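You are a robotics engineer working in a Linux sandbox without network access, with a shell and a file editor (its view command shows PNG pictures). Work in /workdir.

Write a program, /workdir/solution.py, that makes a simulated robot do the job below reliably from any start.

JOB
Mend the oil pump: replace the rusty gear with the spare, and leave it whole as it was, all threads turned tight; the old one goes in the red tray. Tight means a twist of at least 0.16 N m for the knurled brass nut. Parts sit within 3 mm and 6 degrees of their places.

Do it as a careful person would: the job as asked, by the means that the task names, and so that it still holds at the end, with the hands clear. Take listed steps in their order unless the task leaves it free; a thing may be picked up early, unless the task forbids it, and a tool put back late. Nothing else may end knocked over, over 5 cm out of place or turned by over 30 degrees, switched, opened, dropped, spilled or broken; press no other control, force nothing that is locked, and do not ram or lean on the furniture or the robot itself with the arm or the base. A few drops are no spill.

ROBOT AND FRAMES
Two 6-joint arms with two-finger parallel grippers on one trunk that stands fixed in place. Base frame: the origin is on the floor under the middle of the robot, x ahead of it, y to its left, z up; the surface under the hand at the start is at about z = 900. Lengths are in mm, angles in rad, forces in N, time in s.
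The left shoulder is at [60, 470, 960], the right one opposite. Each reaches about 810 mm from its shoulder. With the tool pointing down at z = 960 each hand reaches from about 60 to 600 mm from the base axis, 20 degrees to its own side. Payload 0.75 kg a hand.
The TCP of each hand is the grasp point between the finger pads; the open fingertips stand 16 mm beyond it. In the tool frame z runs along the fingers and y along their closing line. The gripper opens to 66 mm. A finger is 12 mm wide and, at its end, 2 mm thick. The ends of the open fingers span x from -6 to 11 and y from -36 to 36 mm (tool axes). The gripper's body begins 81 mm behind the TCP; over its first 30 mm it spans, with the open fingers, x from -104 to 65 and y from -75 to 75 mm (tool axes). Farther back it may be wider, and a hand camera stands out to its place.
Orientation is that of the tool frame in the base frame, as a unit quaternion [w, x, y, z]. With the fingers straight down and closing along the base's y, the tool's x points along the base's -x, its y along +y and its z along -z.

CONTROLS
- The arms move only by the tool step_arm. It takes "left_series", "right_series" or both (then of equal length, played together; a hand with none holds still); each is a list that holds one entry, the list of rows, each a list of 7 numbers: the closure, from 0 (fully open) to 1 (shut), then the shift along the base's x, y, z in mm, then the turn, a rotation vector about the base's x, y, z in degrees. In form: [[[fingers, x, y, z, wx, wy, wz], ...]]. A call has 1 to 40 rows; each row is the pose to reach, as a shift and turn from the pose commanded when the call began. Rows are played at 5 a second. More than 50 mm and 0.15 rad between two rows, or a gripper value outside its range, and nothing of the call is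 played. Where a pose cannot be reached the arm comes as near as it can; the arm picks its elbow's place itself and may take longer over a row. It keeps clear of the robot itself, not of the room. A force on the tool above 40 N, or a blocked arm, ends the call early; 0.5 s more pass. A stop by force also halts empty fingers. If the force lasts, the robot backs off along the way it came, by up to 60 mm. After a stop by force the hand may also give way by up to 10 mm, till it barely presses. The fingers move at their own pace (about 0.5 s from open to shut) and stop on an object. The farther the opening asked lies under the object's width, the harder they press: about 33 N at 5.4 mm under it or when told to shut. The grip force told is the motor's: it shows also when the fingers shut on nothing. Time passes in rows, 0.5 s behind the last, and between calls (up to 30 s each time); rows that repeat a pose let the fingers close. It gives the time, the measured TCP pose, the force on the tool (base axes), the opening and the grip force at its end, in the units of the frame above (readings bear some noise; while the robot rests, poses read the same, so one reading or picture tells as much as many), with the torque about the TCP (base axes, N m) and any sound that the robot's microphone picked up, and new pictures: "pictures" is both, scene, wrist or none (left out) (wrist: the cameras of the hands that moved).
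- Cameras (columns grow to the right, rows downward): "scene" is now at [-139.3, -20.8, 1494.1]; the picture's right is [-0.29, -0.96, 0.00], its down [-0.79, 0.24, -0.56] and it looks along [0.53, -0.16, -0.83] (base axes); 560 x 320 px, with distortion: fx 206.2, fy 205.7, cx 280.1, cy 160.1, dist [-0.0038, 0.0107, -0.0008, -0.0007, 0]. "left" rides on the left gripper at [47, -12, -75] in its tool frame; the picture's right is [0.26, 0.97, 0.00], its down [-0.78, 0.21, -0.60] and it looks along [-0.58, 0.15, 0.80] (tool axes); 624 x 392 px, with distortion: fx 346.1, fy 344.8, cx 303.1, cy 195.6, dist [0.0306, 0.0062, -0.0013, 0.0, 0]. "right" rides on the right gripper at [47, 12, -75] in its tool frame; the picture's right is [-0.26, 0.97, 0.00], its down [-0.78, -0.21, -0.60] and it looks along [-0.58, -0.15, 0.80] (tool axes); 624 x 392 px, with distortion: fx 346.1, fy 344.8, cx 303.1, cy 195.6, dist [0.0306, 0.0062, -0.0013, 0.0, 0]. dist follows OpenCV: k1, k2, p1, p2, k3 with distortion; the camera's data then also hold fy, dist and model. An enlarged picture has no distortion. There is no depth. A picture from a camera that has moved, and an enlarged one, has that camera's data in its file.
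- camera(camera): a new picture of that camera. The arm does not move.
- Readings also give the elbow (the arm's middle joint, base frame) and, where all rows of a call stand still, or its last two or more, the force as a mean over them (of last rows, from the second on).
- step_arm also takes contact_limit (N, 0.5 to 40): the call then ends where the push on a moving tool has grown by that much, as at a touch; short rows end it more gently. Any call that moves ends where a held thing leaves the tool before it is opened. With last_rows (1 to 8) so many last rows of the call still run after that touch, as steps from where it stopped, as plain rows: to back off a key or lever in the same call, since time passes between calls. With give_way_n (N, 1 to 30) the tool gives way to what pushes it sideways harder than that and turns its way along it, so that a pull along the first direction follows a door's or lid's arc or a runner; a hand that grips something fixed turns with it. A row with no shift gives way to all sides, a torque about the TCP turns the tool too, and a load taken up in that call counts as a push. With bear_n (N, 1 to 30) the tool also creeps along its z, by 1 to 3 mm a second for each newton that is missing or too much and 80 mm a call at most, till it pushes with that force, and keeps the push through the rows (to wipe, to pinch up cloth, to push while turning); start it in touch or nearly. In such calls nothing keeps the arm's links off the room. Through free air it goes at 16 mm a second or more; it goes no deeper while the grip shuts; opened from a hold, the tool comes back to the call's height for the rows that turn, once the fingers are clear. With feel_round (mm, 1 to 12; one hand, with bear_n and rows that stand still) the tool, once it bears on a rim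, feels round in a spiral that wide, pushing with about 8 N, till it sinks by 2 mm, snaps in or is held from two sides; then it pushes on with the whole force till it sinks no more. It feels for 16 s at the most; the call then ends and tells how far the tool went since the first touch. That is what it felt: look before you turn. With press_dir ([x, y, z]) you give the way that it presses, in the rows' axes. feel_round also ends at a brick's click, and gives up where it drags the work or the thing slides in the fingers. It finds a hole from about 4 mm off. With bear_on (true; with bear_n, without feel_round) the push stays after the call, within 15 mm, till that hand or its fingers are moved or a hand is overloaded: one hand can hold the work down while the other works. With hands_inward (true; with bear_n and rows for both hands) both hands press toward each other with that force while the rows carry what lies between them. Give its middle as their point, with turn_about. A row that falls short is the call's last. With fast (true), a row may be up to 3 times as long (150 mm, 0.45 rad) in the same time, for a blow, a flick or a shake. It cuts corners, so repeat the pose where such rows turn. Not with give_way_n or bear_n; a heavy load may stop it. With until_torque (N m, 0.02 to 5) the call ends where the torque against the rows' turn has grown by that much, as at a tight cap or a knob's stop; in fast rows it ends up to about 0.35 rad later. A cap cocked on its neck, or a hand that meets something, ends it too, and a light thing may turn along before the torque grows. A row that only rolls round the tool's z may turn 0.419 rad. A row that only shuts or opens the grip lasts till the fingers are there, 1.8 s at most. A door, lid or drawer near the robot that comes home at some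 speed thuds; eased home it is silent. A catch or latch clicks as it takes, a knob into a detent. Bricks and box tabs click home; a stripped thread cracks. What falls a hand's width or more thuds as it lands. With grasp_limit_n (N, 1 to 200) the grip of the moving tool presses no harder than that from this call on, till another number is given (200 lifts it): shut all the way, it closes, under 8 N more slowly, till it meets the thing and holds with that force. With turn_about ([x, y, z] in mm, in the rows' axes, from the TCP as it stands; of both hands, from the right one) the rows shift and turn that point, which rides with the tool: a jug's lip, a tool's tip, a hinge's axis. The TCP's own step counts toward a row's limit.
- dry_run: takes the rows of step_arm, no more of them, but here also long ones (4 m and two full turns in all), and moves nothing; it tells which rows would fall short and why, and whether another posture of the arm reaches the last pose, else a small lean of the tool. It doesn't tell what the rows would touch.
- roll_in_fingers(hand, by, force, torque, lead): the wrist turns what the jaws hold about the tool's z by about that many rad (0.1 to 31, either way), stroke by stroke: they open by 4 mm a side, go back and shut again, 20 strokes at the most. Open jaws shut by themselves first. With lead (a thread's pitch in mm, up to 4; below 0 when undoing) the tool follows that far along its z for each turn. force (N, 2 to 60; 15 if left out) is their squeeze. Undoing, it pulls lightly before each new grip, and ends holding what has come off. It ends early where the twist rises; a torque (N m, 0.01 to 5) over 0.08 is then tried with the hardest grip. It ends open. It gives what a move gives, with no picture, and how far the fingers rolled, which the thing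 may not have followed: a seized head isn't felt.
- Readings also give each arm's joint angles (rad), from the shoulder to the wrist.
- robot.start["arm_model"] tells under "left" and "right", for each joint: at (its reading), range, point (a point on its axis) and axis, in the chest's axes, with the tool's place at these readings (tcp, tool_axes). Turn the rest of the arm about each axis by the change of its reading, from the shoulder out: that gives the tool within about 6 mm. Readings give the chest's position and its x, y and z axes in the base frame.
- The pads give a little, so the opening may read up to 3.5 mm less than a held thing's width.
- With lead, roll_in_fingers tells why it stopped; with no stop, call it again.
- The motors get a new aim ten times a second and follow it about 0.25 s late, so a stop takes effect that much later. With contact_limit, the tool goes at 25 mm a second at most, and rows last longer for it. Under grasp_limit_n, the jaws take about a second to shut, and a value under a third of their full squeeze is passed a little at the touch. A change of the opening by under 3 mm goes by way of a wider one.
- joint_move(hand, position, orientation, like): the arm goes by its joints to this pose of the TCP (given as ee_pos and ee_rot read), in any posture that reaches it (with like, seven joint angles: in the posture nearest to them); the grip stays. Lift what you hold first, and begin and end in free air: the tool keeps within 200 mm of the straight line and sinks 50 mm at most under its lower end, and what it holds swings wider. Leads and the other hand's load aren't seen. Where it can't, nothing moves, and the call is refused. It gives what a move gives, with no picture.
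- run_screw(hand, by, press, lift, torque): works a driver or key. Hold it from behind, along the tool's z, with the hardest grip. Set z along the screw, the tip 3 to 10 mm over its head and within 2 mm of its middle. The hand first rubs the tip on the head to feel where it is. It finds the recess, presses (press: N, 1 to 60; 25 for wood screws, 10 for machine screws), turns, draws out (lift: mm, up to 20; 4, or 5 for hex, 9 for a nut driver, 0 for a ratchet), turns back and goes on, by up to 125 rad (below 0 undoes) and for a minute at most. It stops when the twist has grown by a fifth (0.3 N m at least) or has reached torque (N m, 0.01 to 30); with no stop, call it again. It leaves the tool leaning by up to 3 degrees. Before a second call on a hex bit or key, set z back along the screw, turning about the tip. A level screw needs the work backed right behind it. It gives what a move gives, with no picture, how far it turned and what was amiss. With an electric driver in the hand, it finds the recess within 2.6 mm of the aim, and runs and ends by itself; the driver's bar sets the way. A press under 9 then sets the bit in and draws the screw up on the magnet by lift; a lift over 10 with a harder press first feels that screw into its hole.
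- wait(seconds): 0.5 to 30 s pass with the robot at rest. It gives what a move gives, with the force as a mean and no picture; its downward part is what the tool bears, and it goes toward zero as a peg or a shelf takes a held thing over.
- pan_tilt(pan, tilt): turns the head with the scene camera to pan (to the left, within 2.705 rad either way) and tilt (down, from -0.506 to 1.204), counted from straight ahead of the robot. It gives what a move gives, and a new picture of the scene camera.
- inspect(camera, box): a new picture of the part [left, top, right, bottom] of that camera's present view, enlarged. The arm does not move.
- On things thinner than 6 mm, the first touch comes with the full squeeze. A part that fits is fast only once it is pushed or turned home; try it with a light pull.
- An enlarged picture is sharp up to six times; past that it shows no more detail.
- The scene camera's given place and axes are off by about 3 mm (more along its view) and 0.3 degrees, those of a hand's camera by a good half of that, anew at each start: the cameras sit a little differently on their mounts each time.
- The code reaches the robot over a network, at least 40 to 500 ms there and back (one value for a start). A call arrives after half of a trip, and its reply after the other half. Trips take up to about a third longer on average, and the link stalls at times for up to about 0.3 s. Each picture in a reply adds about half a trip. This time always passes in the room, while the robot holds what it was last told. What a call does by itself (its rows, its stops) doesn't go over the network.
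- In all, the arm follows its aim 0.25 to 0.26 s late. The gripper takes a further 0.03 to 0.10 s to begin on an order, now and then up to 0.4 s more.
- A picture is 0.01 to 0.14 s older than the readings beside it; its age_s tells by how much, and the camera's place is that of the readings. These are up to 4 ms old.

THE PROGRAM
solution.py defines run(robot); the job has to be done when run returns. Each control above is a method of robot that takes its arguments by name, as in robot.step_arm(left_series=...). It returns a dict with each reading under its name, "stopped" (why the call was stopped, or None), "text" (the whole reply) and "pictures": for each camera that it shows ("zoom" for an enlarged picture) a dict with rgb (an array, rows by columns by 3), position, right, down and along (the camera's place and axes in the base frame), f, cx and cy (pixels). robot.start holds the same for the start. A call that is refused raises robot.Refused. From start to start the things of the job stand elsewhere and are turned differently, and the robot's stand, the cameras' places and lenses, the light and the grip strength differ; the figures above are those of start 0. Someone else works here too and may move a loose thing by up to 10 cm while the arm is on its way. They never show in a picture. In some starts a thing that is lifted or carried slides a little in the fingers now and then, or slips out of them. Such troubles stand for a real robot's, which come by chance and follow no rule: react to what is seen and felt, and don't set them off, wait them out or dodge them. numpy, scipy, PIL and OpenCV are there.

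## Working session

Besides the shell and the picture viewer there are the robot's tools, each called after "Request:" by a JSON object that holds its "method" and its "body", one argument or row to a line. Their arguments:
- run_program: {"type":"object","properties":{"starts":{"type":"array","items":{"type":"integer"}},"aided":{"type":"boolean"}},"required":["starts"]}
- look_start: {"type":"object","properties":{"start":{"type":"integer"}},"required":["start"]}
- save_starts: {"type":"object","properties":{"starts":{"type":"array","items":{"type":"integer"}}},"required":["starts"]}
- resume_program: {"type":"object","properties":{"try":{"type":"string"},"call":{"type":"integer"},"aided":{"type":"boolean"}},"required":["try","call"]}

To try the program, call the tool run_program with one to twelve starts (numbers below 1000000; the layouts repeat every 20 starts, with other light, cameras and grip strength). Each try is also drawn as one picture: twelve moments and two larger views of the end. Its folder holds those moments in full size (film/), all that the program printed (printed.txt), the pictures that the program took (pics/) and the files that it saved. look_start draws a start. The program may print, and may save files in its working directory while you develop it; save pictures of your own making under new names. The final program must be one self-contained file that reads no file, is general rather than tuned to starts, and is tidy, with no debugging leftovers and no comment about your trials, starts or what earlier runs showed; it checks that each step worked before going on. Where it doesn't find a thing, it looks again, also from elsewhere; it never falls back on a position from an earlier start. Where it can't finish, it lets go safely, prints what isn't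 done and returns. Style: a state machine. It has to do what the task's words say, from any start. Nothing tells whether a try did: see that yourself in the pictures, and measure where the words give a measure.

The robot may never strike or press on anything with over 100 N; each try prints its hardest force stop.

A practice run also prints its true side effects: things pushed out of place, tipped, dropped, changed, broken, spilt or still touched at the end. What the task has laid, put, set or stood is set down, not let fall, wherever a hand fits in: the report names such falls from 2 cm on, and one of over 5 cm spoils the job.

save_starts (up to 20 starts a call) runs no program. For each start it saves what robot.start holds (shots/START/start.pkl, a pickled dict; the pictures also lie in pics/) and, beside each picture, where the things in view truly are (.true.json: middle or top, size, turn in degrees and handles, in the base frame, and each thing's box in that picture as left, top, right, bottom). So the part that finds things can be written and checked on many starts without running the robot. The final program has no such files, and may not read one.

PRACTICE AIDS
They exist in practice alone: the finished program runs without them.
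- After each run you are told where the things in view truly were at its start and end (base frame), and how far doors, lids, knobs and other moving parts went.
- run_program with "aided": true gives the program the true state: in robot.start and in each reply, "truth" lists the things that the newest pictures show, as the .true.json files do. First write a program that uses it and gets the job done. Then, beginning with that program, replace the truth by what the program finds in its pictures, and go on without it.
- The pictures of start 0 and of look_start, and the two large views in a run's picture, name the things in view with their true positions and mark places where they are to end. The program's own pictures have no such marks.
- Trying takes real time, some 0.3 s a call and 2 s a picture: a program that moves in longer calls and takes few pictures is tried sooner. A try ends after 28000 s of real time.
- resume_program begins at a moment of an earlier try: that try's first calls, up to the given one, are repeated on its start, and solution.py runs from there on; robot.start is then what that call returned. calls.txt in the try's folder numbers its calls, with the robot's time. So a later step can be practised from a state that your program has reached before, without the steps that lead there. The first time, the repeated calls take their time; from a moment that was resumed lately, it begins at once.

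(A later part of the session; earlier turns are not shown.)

View /workdir/v/sc0.png

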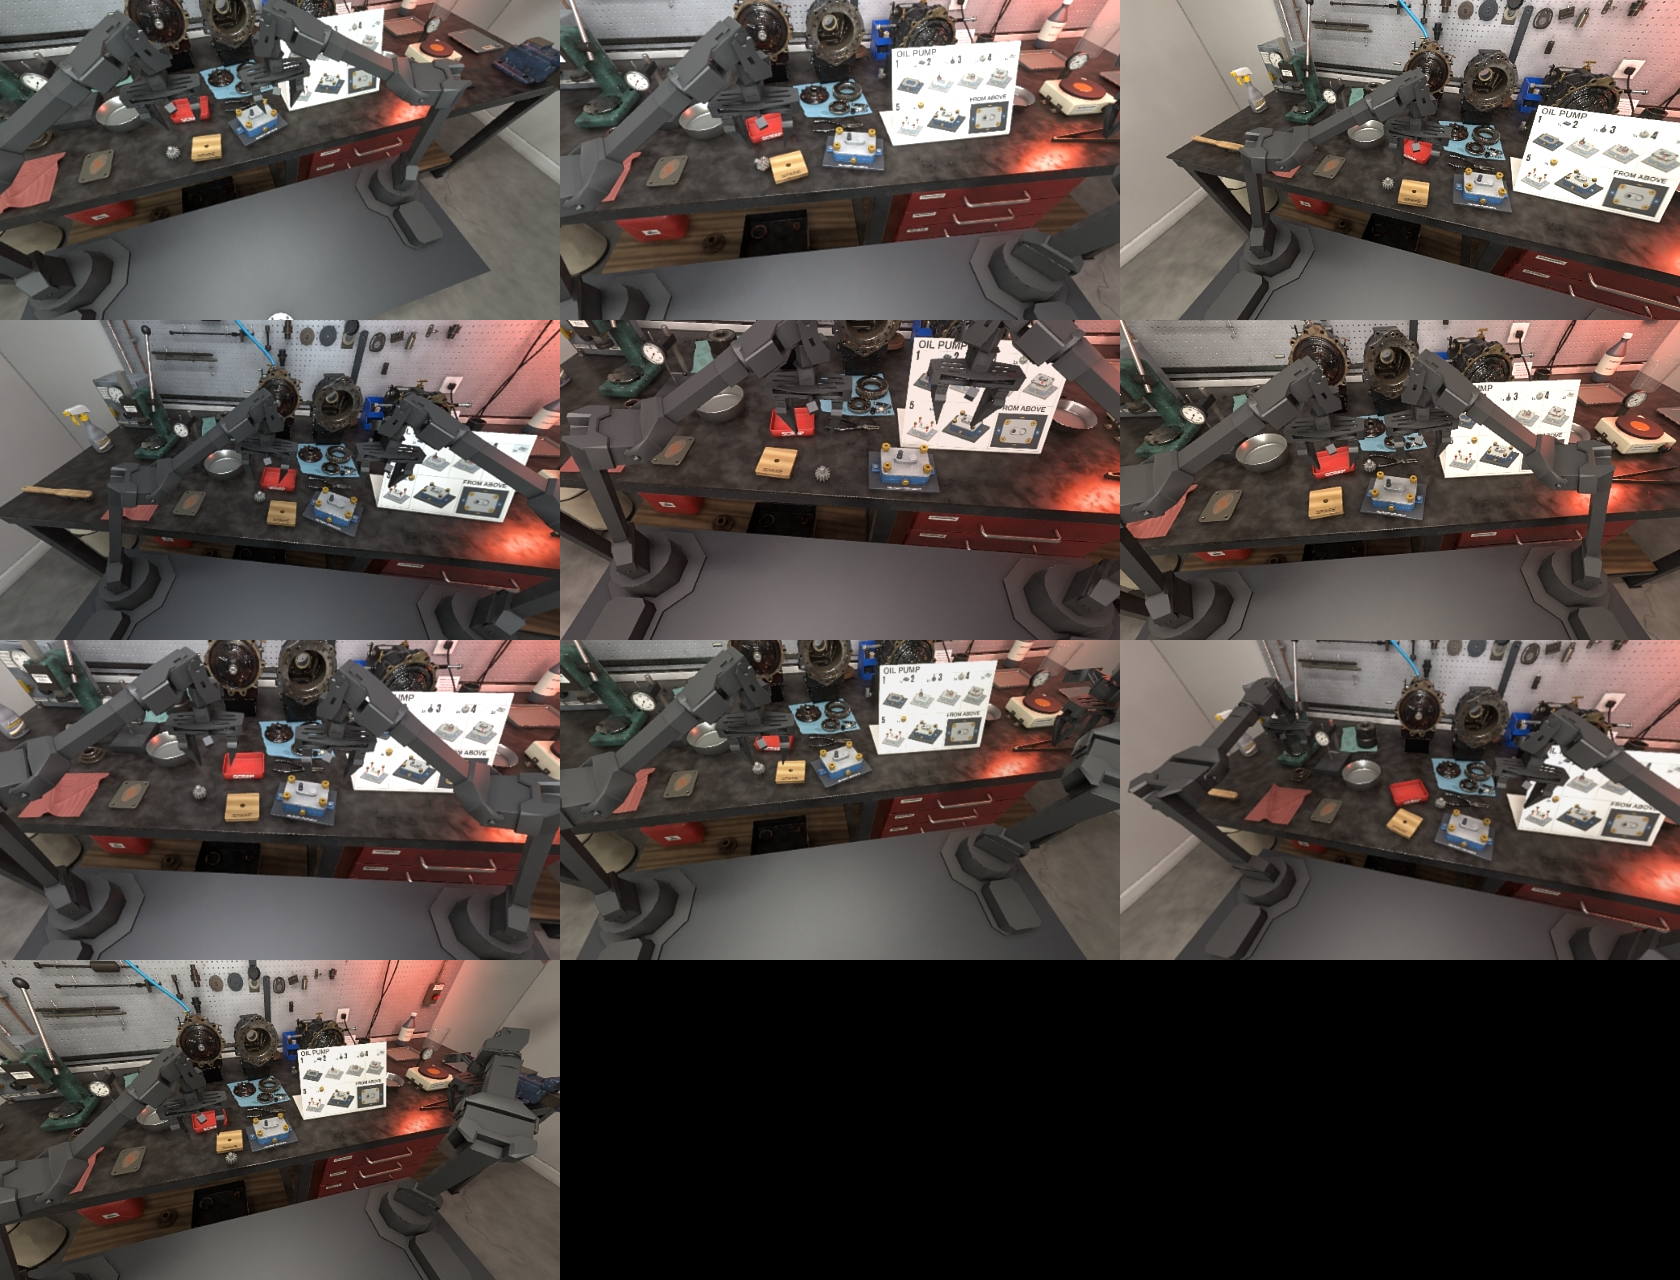

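View /workdir/v/sc1.png

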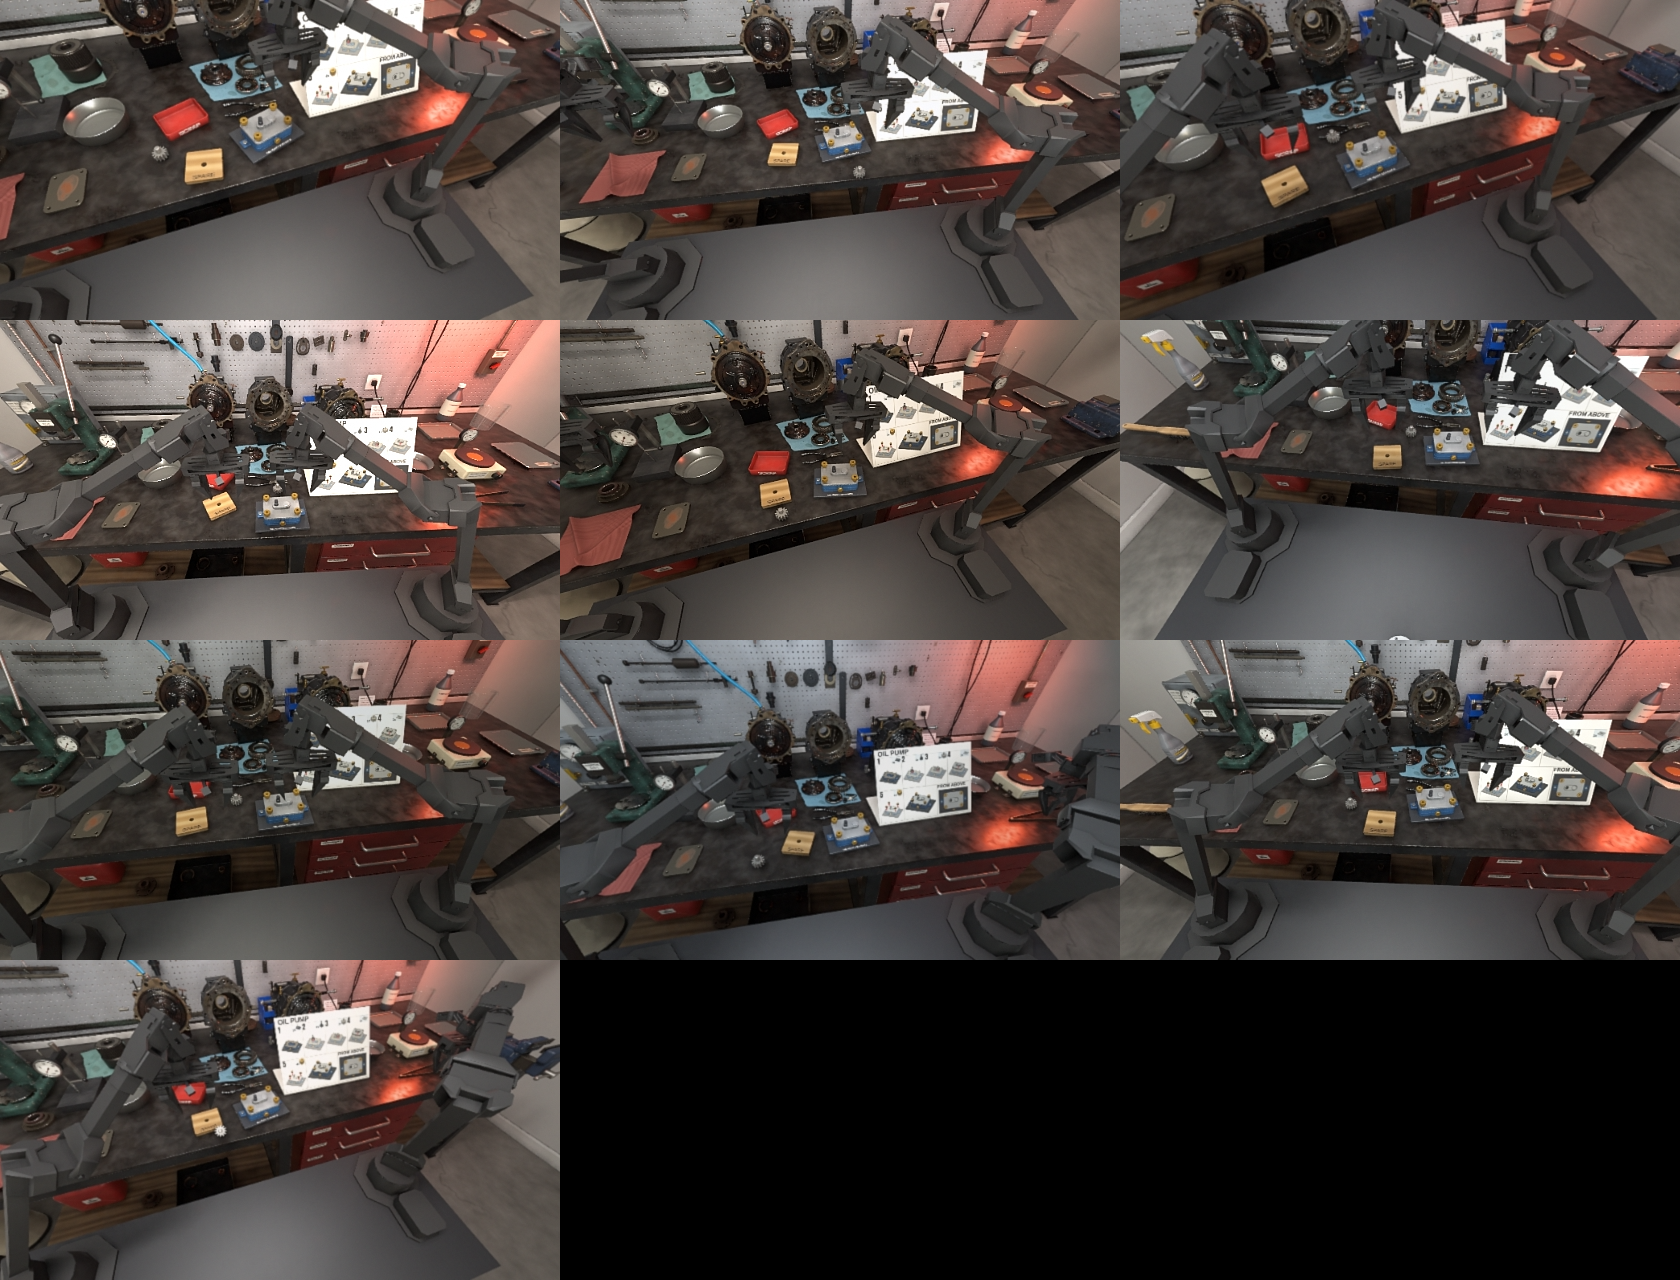

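```bash
cd /workdir; cat > solution.py <<'E'
import numpy as np
from scipy.spatial.transform import Rotation as Ro
def q2R(q): return Ro.from_quat([q[1],q[2],q[3],q[0]]).as_matrix()
def R2q(R):
    q=Ro.from_matrix(R).as_quat(); return [q[3],q[0],q[1],q[2]]
D=np.diag([-1.,1,-1])
def run(robot):
    r=robot.inspect(camera='scene',box=[315,35,465,150]); print(r['text'])
    print({k:(v.shape if k=='rgb' else v) for k,v in r['pictures']['zoom'].items()})
    r=robot.inspect(camera='scene',box=[325,45,395,100])
    r=robot.inspect(camera='scene',box=[395,40,465,95])
    r=robot.inspect(camera='scene',box=[325,90,395,145])
    r=robot.inspect(camera='scene',box=[395,85,465,140])
    r=robot.inspect(camera='scene',box=[255,125,335,180])
    r=robot.inspect(camera='scene',box=[180,140,260,190])
    r=robot.joint_move(hand='right',position=[260,-300,1130],orientation=R2q(D)); print(r['text'])
    r=robot.joint_move(hand='right',position=[400,-118,1080],orientation=R2q(D)); print(r['text'])
    r=robot.camera(camera='right'); print(r['text'])
    r=robot.step_arm(right_series=[[[0,0,0,-30,0,0,0],[0,0,0,-60,0,0,0]]],pictures='wrist'); print(r['text'])
    r=robot.step_arm(right_series=[[[0,30,0,0,0,0,0],[0,50,0,0,0,0,0]]],pictures='wrist'); print(r['text'])
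    r=robot.inspect(camera='right',box=[150,50,450,250]); print(r['text'])
    print({k:(v.shape if k=='rgb' else v) for k,v in r['pictures']['zoom'].items()})
    r=robot.joint_move(hand='left',position=[400,172,1020],orientation=R2q(D)); print(r['text'])
    r=robot.camera(camera='left'); print(r['text'])
    print(r.keys())
E
```

```text
(no output)
```

Request:
{"method": "run_program", "body": {
  "starts": [1],
  "aided": true
}}

```text
start 1: the program ran to its end; ended at 12 s after 15 calls; force stops 0; side effects: none; picture: runs/003_start1/film.png
truly, at the start (base frame, mm): oil pump body middle [463.0, -118.0, 932.0], turned -102.0 degrees; splined driving gear middle [467.0, -100.0, 952.0], turned -102.0 degrees; spare middle [434.0, 172.0, 922.0], turned -100.0 degrees; pump cover middle [463.0, -118.0, 957.0], turned -102.0 degrees; knurled brass nut middle [439.0, -60.0, 962.0], turned -102.0 degrees; knurled brass nut middle [509.0, -74.0, 962.0], turned -102.0 degrees; knurled brass nut middle [417.0, -161.0, 962.0], turned -102.0 degrees; knurled brass nut middle [488.0, -176.0, 962.0], turned -102.0 degrees; red tray top [618.0, 168.0, 904.0], turned -73.0 degrees; spare part block middle [422.0, 93.0, 909.0], turned -76.0 degrees; steel tongs middle [466.0, -936.0, 908.0], turned -90.0 degrees; leaflet middle [588.0, -462.0, 1033.0], turned -88.0 degrees; red tray middle [618.0, 168.0, 915.0], turned -73.0 degrees; pliers handle middle [591.0, -62.0, 906.0], turned to -0.0 degrees (shut 0.0, open 14.0)
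truly, at the end (base frame, mm): oil pump body middle [463.0, -118.0, 932.0], turned -102.0 degrees; splined driving gear middle [467.0, -100.0, 952.0], turned -102.0 degrees; spare middle [434.0, 172.0, 922.0], turned -100.0 degrees; pump cover middle [463.0, -118.0, 957.0], turned -102.0 degrees; knurled brass nut middle [439.0, -60.0, 962.0], turned -102.0 degrees; knurled brass nut middle [509.0, -74.0, 962.0], turned -102.0 degrees; knurled brass nut middle [417.0, -161.0, 962.0], turned -102.0 degrees; knurled brass nut middle [488.0, -176.0, 962.0], turned -102.0 degrees; red tray top [618.0, 168.0, 904.0], turned -73.0 degrees; spare part block middle [422.0, 93.0, 909.0], turned -76.0 degrees; pliers handle middle [591.0, -62.0, 906.0], turned to -0.0 degrees (shut 0.0, open 14.0); circlip pliers middle [621.0, -81.0, 905.0], turned -90.0 degrees; red tray middle [618.0, 168.0, 915.0], turned -73.0 degrees; neutral switch middle [689.0, -146.0, 910.0], turned -135.0 degrees; breather middle [692.0, -167.0, 907.0], turned 37.0 degrees; washer middle [690.0, -188.0, 901.0], turned -90.0 degrees
truly, parts that move: pliers handle turns from 0 (shut) to 14 (open) degrees: -0 at the start, -0 to -0 on the way, -0 at the end
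1, 0.37, 0.0, 0.712, 0.002, 2.073, 1.047]
left_elbow: [144.2, 325.4, 1219.7]
right_ee_pos: [402.4, -117.9, 1002.8]
right_ee_rot: [-0.015, 0.002, 1.0, -0.015]
right_wrist_force: [12.0, 11.9, 3.3]
right_torque: [-0.17, 0.09, 0.01]
right_gripper_width: 66.2
right_gripper_force: 0.1
right_joint angles: [0.799, 0.515, 0.0, 1.019, 0.002, 1.649, 0.801]
right_elbow: [198.4, -326.6, 1188.5]
right joints allow a turn about the tool's z of: [2.269, -3.84]
chest position: [0.1, 0.2, 960.0]
chest axes: [[1.0, 0.0, 0.0], [0.0, 1.0, 0.0], [0.0, 0.0, 1.0]]
head pan, tilt: [-0.112, 0.822]
t: 9.6
left_ee_pos: [272.1, 100.1, 1158.8]
left_ee_rot: [-0.004, 0.002, 1.0, 0.006]
left_wrist_force: [0.4, -2.1, 1.8]
left_torque: [0.08, -0.07, 0.03]
left_gripper_width: 66.2
left_gripper_force: 0.0
left_joint angles: [1.049, 0.37, 0.0, 0.714, 0.002, 2.073, 1.047]
left_elbow: [144.2, 325.4, 1219.7]
right_ee_pos: [449.3, -119.4, 1012.2]
right_ee_rot: [-0.009, 0.003, 1.0, -0.007]
right_wrist_force: [-12.8, -10.6, -6.0]
right_torque: [0.1, -0.16, -0.03]
right_gripper_width: 66.2
right_gripper_force: 0.1
right_joint angles: [0.733, 0.672, 0.0, 0.717, 0.002, 1.773, 0.738]
right_elbow: [232.7, -314.5, 1160.0]
right joints allow a turn about the tool's z of: [2.269, -3.665]
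chest position: [0.1, 0.2, 960.0]
chest axes: [[1.0, 0.0, 0.0], [0.0, 1.0, 0.0], [0.0, 0.0, 1.0]]
head pan, tilt: [-0.112, 0.822]
1.95 times; it has an f, cx and cy of its own
{'position': array([ 403.4, -105.6, 1088.7]), 'right': array([ 0.2614,  0.9651, -0.018 ]), 'down': array([ 0.784 , -0.2014,  0.5872]), 'along': array([ 0.5631, -0.1677, -0.8092]), 'f': 673.3, 'cx': 317.8, 'cy': 282.1, 'age_s': 0.015, 'rgb': (388, 624, 3)}
t: 11.6
left_ee_pos: [400.4, 170.7, 1005.4]
left_ee_rot: [-0.014, -0.002, 1.0, 0.012]
left_wrist_force: [11.1, -9.5, 2.5]
left_torque: [0.07, 0.17, 0.06]
left_gripper_width: 66.2
left_gripper_force: 0.1
left_joint angles: [0.723, 0.36, 0.0, 1.262, 0.0, 1.559, 0.724]
left_elbow: [181.9, 364.0, 1217.4]
right_ee_pos: [449.5, -118.9, 1012.7]
right_ee_rot: [-0.008, 0.003, 1.0, -0.006]
right_wrist_force: [-12.1, -12.0, -6.1]
right_torque: [0.14, -0.22, -0.02]
right_gripper_width: 66.2
right_gripper_force: 0.1
right_joint angles: [0.733, 0.674, 0.0, 0.712, 0.002, 1.777, 0.737]
right_elbow: [234.5, -316.5, 1160.1]
chest position: [0.1, 0.2, 960.0]
chest axes: [[1.0, 0.0, 0.0], [0.0, 1.0, 0.0], [0.0, 0.0, 1.0]]
head pan, tilt: [-0.112, 0.822]
taken
dict_keys(['stopped', 'text', 'taken', 'truth', 'pictures'])
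```

```bash
cd /workdir; ls runs/003_start1 runs/003_start1/pics; cat runs/003_start1/calls.txt; head -30 runs/003_start1/printed.txt; cat > mont.py <<'E'
import sys,cv2,numpy as np
out=sys.argv[1]; n=int(sys.argv[2]); ims=[cv2.imread(f) for f in sys.argv[3:]]
H=max(i.shape[0] for i in ims); W=max(i.shape[1] for i in ims)
ims=[cv2.copyMakeBorder(i,0,H-i.shape[0],0,W-i.shape[1],cv2.BORDER_CONSTANT) for i in ims]
for i,f in zip(ims,sys.argv[3:]): cv2.putText(i,f.split('/')[-1][:-4],(2,12),0,0.45,(0,255,0),1)
while len(ims)%n: ims.append(ims[0]*0)
cv2.imwrite(out,np.vstack([np.hstack(ims[i:i+n]) for i in range(0,len(ims),n)]))
E
python3 mont.py v/a.png 3 $(ls runs/003_start1/pics/*zoom*.png | head -6)
```

```text
runs/003_start1:
calls.txt
film
film.png
pics
printed.txt
solution.py

runs/003_start1/pics:
000_left.json
000_left.png
000_right.json
000_right.png
000_scene.json
000_scene.png
001_zoom.json
001_zoom.png
002_zoom.json
002_zoom.png
003_zoom.json
003_zoom.png
004_zoom.json
004_zoom.png
005_zoom.json
005_zoom.png
006_zoom.json
006_zoom.png
007_zoom.json
007_zoom.png
011_right.json
011_right.png
012_right.json
012_right.png
013_right.json
013_right.png
014_zoom.json
014_zoom.png
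016_left.json
016_left.png
1 0.1 s inspect
2 0.5 s inspect
3 0.8 s inspect
4 1.1 s inspect
5 1.5 s inspect
6 1.8 s inspect
7 2.2 s inspect
8 4.9 s joint_move
9 6.8 s joint_move
10 7.1 s camera
11 8.3 s step_arm
12 9.6 s step_arm
13 9.9 s inspect
14 11.6 s joint_move
15 11.7 s camera
2.76 times; it has an f, cx and cy of its own
{'position': array([-127.9,   -8.8, 1506.1]), 'right': array([-0.1109, -0.9938,  0.    ]), 'down': array([-0.7284,  0.0813, -0.6803]), 'along': array([ 0.6761, -0.0754, -0.7329]), 'f': 713.0, 'cx': -23.6, 'cy': 345.7, 'age_s': 0.045, 'rgb': (318, 560, 3)}
t: 4.9
left_ee_pos: [272.0, 100.0, 1158.9]
left_ee_rot: [-0.004, 0.002, 1.0, 0.006]
left_wrist_force: [1.6, -2.9, 3.5]
left_torque: [0.09, 0.02, 0.03]
left_gripper_width: 66.2
left_gripper_force: 0.0
left_joint angles: [1.051, 0.372, 0.0, 0.712, 0.002, 2.073, 1.047]
left_elbow: [144.2, 325.4, 1219.7]
right_ee_pos: [262.6, -299.6, 1125.5]
right_ee_rot: [-0.009, 0.002, 1.0, -0.007]
right_wrist_force: [6.1, 4.7, 5.8]
right_torque: [-0.22, 0.17, -0.01]
right_gripper_width: 66.2
right_gripper_force: 0.1
right_joint angles: [0.698, -0.278, 0.0, 1.646, 0.002, 1.796, 0.7]
right_elbow: [41.1, -487.8, 1266.6]
chest position: [0.1, 0.2, 960.0]
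chest axes: [[1.0, 0.0, 0.0], [0.0, 1.0, 0.0], [0.0, 0.0, 1.0]]
head pan, tilt: [-0.112, 0.822]
t: 6.8
left_ee_pos: [272.1, 100.0, 1158.9]
left_ee_rot: [-0.004, 0.002, 1.0, 0.006]
left_wrist_force: [1.2, -3.5, 3.4]
left_torque: [0.13, -0.01, 0.07]
left_gripper_width: 66.2
left_gripper_force: 0.0
left_joint angles: [1.051, 0.37, 0.0, 0.712, 0.002, 2.073, 1.047]
```

View /workdir/v/a.png

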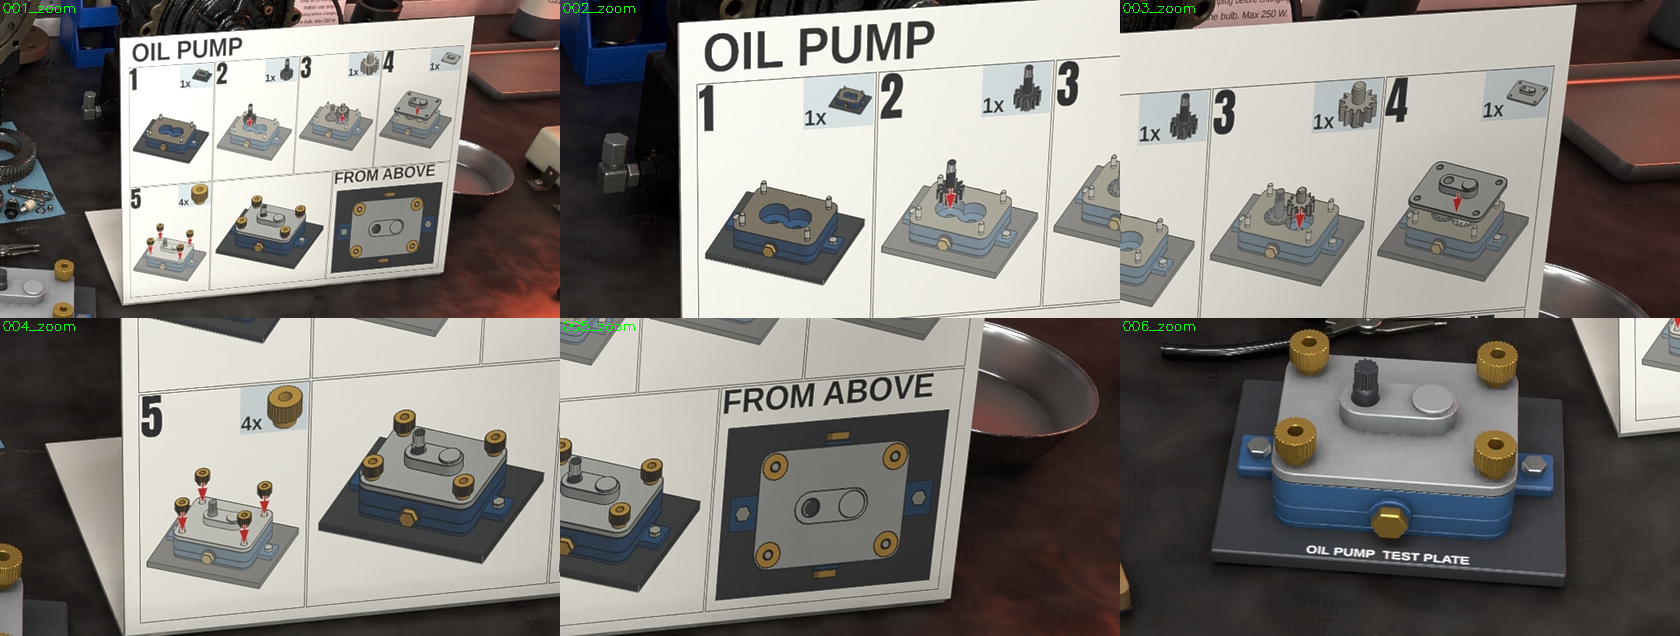

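```bash
cd /workdir; P=runs/003_start1/pics; python3 mont.py v/a.png 3 $P/007_zoom.png $P/011_right.png $P/012_right.png $P/013_right.png $P/014_zoom.png $P/016_left.png
```

```text
(no output)
```

View /workdir/v/a.png

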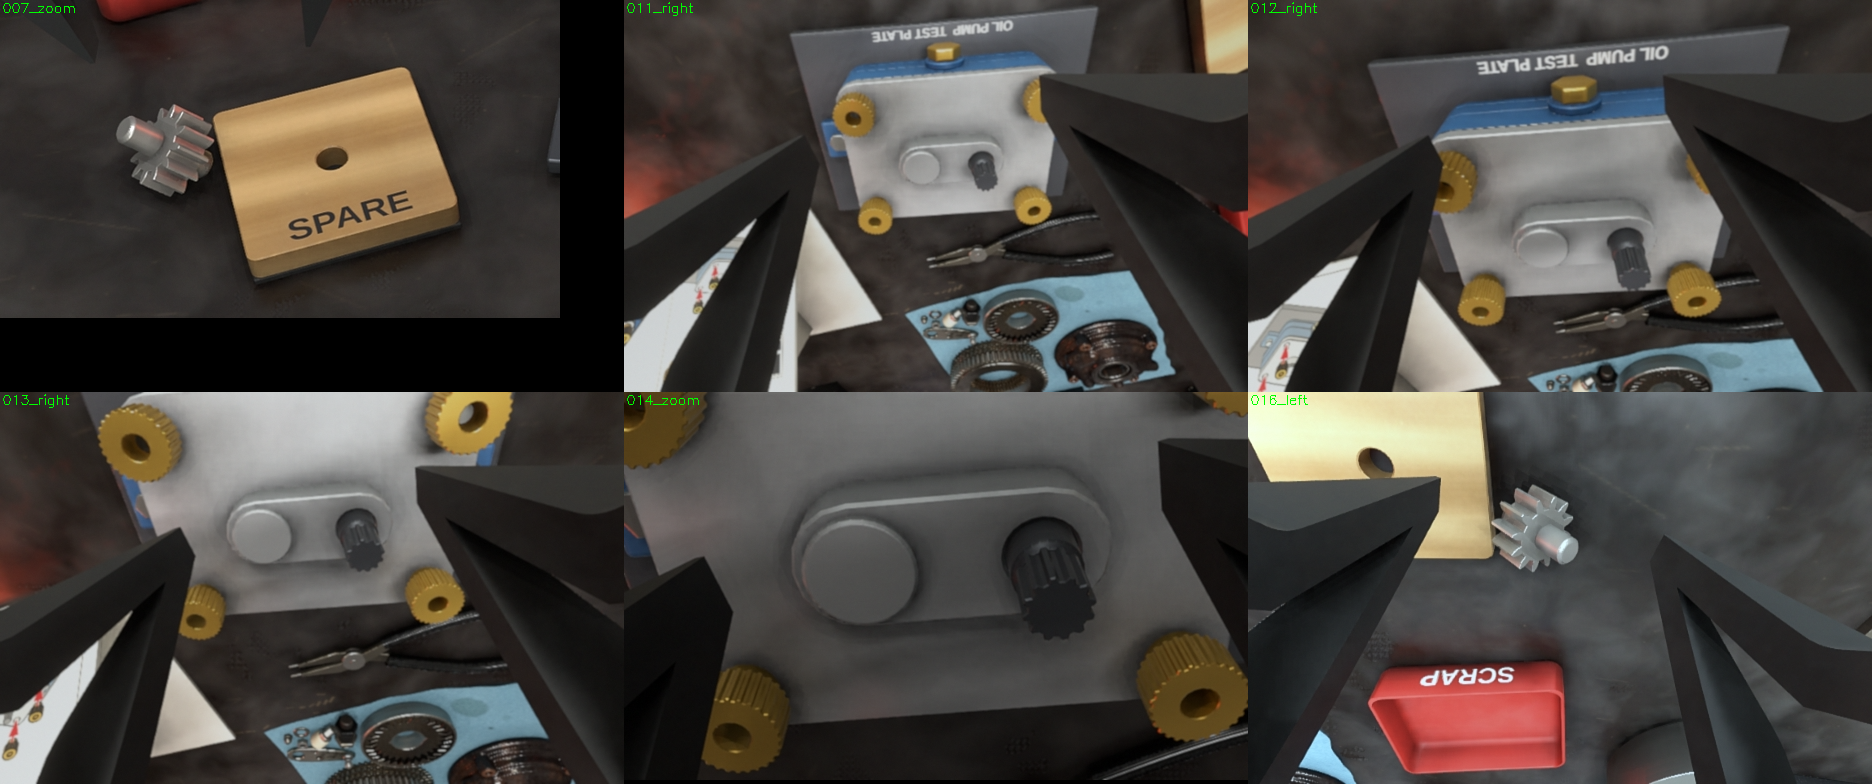

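```bash
cd /workdir; cat > logw.py <<'E'
import pickle as _pk, atexit as _ae
class Logged:
    def __init__(s,r):
        s._r=r; s.start=r.start; s.Refused=r.Refused; s.log=[('start',{},s._strip(r.start))]
    def _strip(s,d):
        o=dict(d)
        if 'pictures' in o: o['pictures']={k:{a:b for a,b in p.items() if a!='rgb'} for k,p in o['pictures'].items()}
        return o
    def __getattr__(s,n):
        f=getattr(s._r,n)
        def g(**k):
            r=f(**k); s.log.append((n,k,s._strip(r))); return r
        return g
    def save(s): _pk.dump(s.log,open('log.pkl','wb'))
E
cat logw.py > solution.py; cat >> solution.py <<'E'
import numpy as np
from scipy.spatial.transform import Rotation as Ro
def q2R(q): return Ro.from_quat([q[1],q[2],q[3],q[0]]).as_matrix()
def R2q(R):
    q=Ro.from_matrix(R).as_quat(); return [q[3],q[0],q[1],q[2]]
D=np.diag([-1.,1,-1])
def run(robot):
    robot=Logged(robot)
    try: main(robot)
    finally: robot.save()
def main(robot):
    rng=np.random.default_rng(0)
    for P in ([400,-130,1040],[300,-250,1000],[440,-90,1030]):
        robot.joint_move(hand='right',position=P,orientation=R2q(D))
        robot.wait(seconds=1)
        cur=np.zeros(6)
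        for i in range(40):
            sc=rng.choice([.3,1.])
            new=np.clip(cur+rng.normal(size=6)*[8,8,8,2,2,2]*sc,[-20,-20,-15,-5,-5,-5],[20,20,20,5,5,5])
            dR=(Ro.from_rotvec(new[3:],degrees=True)*Ro.from_rotvec(cur[3:],degrees=True).inv()).as_rotvec(degrees=True)
            d=np.r_[new[:3]-cur[:3],dR]
            robot.step_arm(right_series=[[[0]+list(d*f) for f in (.5,1,1,1,1)]])
            if i%8==0: robot.wait(seconds=3)
            cur=new
    r=robot.dry_run(right_series=[[[0,100,100,0,0,0,0]]]); print(r['text'])
E
```

```text
(no output)
```

Request:
{"method": "run_program", "body": {
  "starts": [0,3]
}}

```text
start 0: the program ran to its end; ended at 296 s after 142 calls; force stops 0; side effects: none; picture: runs/004_start0/film.png
truly, at the start (base frame, mm): oil pump body middle [429.0, -100.0, 932.0], turned -73.0 degrees; splined driving gear middle [424.0, -83.0, 952.0], turned -73.0 degrees; spare middle [369.0, 211.0, 924.0], turned 132.0 degrees; pump cover middle [429.0, -100.0, 957.0], turned -73.0 degrees; knurled brass nut middle [379.0, -61.0, 962.0], turned -73.0 degrees; knurled brass nut middle [448.0, -40.0, 962.0], turned -73.0 degrees; knurled brass nut middle [410.0, -160.0, 962.0], turned -73.0 degrees; knurled brass nut middle [479.0, -139.0, 962.0], turned -73.0 degrees; red tray top [579.0, 141.0, 904.0], turned -94.0 degrees; spare part block middle [367.0, 99.0, 909.0], turned -97.0 degrees; pliers handle middle [541.0, -62.0, 906.0], turned to -0.0 degrees (shut 0.0, open 14.0); red tray middle [579.0, 141.0, 915.0], turned -94.0 degrees; circlip pliers middle [571.0, -81.0, 905.0], turned -90.0 degrees; neutral switch middle [639.0, -146.0, 910.0], turned -135.0 degrees; inspection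 cover middle [400.0, 460.0, 904.0], turned -90.0 degrees; breather middle [642.0, -167.0, 907.0], turned 37.0 degrees
truly, at the end (base frame, mm): oil pump body middle [429.0, -100.0, 932.0], turned -73.0 degrees; splined driving gear middle [424.0, -83.0, 952.0], turned -73.0 degrees; spare middle [369.0, 211.0, 924.0], turned 132.0 degrees; pump cover middle [429.0, -100.0, 957.0], turned -73.0 degrees; knurled brass nut middle [379.0, -61.0, 962.0], turned -73.0 degrees; knurled brass nut middle [448.0, -40.0, 962.0], turned -73.0 degrees; knurled brass nut middle [410.0, -160.0, 962.0], turned -73.0 degrees; knurled brass nut middle [479.0, -139.0, 962.0], turned -73.0 degrees; red tray top [579.0, 141.0, 904.0], turned -94.0 degrees; pliers handle middle [541.0, -62.0, 906.0], turned to -0.0 degrees (shut 0.0, open 14.0); circlip pliers middle [571.0, -81.0, 905.0], turned -90.0 degrees; neutral switch middle [639.0, -146.0, 910.0], turned -135.0 degrees; breather middle [642.0, -167.0, 907.0], turned 37.0 degrees; washer middle [640.0, -188.0, 901.0], turned -90.0 degrees; pump drive gear middle [661.0, -96.0, 907.0], turned -96.0 degrees; pump ring gear middle [666.0, -96.0, 907.0], turned -95.0 degrees
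truly, parts that move: pliers handle turns from 0 (shut) to 14 (open) degrees: -0 at the start, -0 to -0 on the way, -0 at the end
right hand would fall short: row 1 (row 1: the arm is stretched; short by 116.0 mm and 0.0 rad; no clear posture reaches the last pose from here)

start 3: the program ran to its end; ended at 259 s after 142 calls; force stops 0; side effects: none; picture: runs/004_start3/film.png
truly, at the start (base frame, mm): oil pump body middle [362.0, -137.0, 932.0], turned -112.0 degrees; splined driving gear middle [369.0, -120.0, 952.0], turned -112.0 degrees; spare middle [396.0, 144.0, 924.0], turned -142.0 degrees; pump cover middle [362.0, -137.0, 957.0], turned -112.0 degrees; knurled brass nut middle [348.0, -75.0, 962.0], turned -112.0 degrees; knurled brass nut middle [415.0, -102.0, 962.0], turned -112.0 degrees; knurled brass nut middle [309.0, -171.0, 962.0], turned -112.0 degrees; knurled brass nut middle [375.0, -199.0, 962.0], turned -112.0 degrees; red tray top [510.0, 83.0, 904.0], turned -92.0 degrees; spare part block middle [335.0, 50.0, 909.0], turned -90.0 degrees; pliers handle middle [491.0, -112.0, 906.0], turned to -0.0 degrees (shut 0.0, open 14.0); red tray middle [510.0, 83.0, 915.0], turned -92.0 degrees; circlip pliers middle [521.0, -131.0, 905.0], turned -90.0 degrees; neutral switch middle [589.0, -196.0, 910.0], turned -135.0 degrees; breather middle [592.0, -217.0, 907.0], turned 37.0 degrees; washer middle [590.0, -238.0, 901.0], turned -90.0 degrees
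truly, at the end (base frame, mm): oil pump body middle [362.0, -137.0, 932.0], turned -112.0 degrees; splined driving gear middle [369.0, -120.0, 952.0], turned -112.0 degrees; spare middle [396.0, 144.0, 924.0], turned -142.0 degrees; pump cover middle [362.0, -137.0, 957.0], turned -112.0 degrees; knurled brass nut middle [348.0, -75.0, 962.0], turned -112.0 degrees; knurled brass nut middle [415.0, -102.0, 962.0], turned -112.0 degrees; knurled brass nut middle [309.0, -171.0, 962.0], turned -112.0 degrees; knurled brass nut middle [375.0, -199.0, 962.0], turned -112.0 degrees; red tray top [510.0, 83.0, 904.0], turned -92.0 degrees; pliers handle middle [491.0, -112.0, 906.0], turned to -0.0 degrees (shut 0.0, open 14.0); circlip pliers middle [521.0, -131.0, 905.0], turned -90.0 degrees; neutral switch middle [589.0, -196.0, 910.0], turned -135.0 degrees; pump drive gear middle [611.0, -146.0, 907.0], turned -96.0 degrees; pump ring gear middle [616.0, -146.0, 907.0], turned -95.0 degrees; breather middle [592.0, -217.0, 907.0], turned 37.0 degrees; spare part block middle [335.0, 50.0, 909.0], turned -90.0 degrees
truly, parts that move: pliers handle turns from 0 (shut) to 14 (open) degrees: -0 at the start, -0 to -0 on the way, -0 at the end
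right hand would fall short: row 1 (row 1: the arm is stretched; short by 116.0 mm and 0.0 rad; no clear posture reaches the last pose from here)
```

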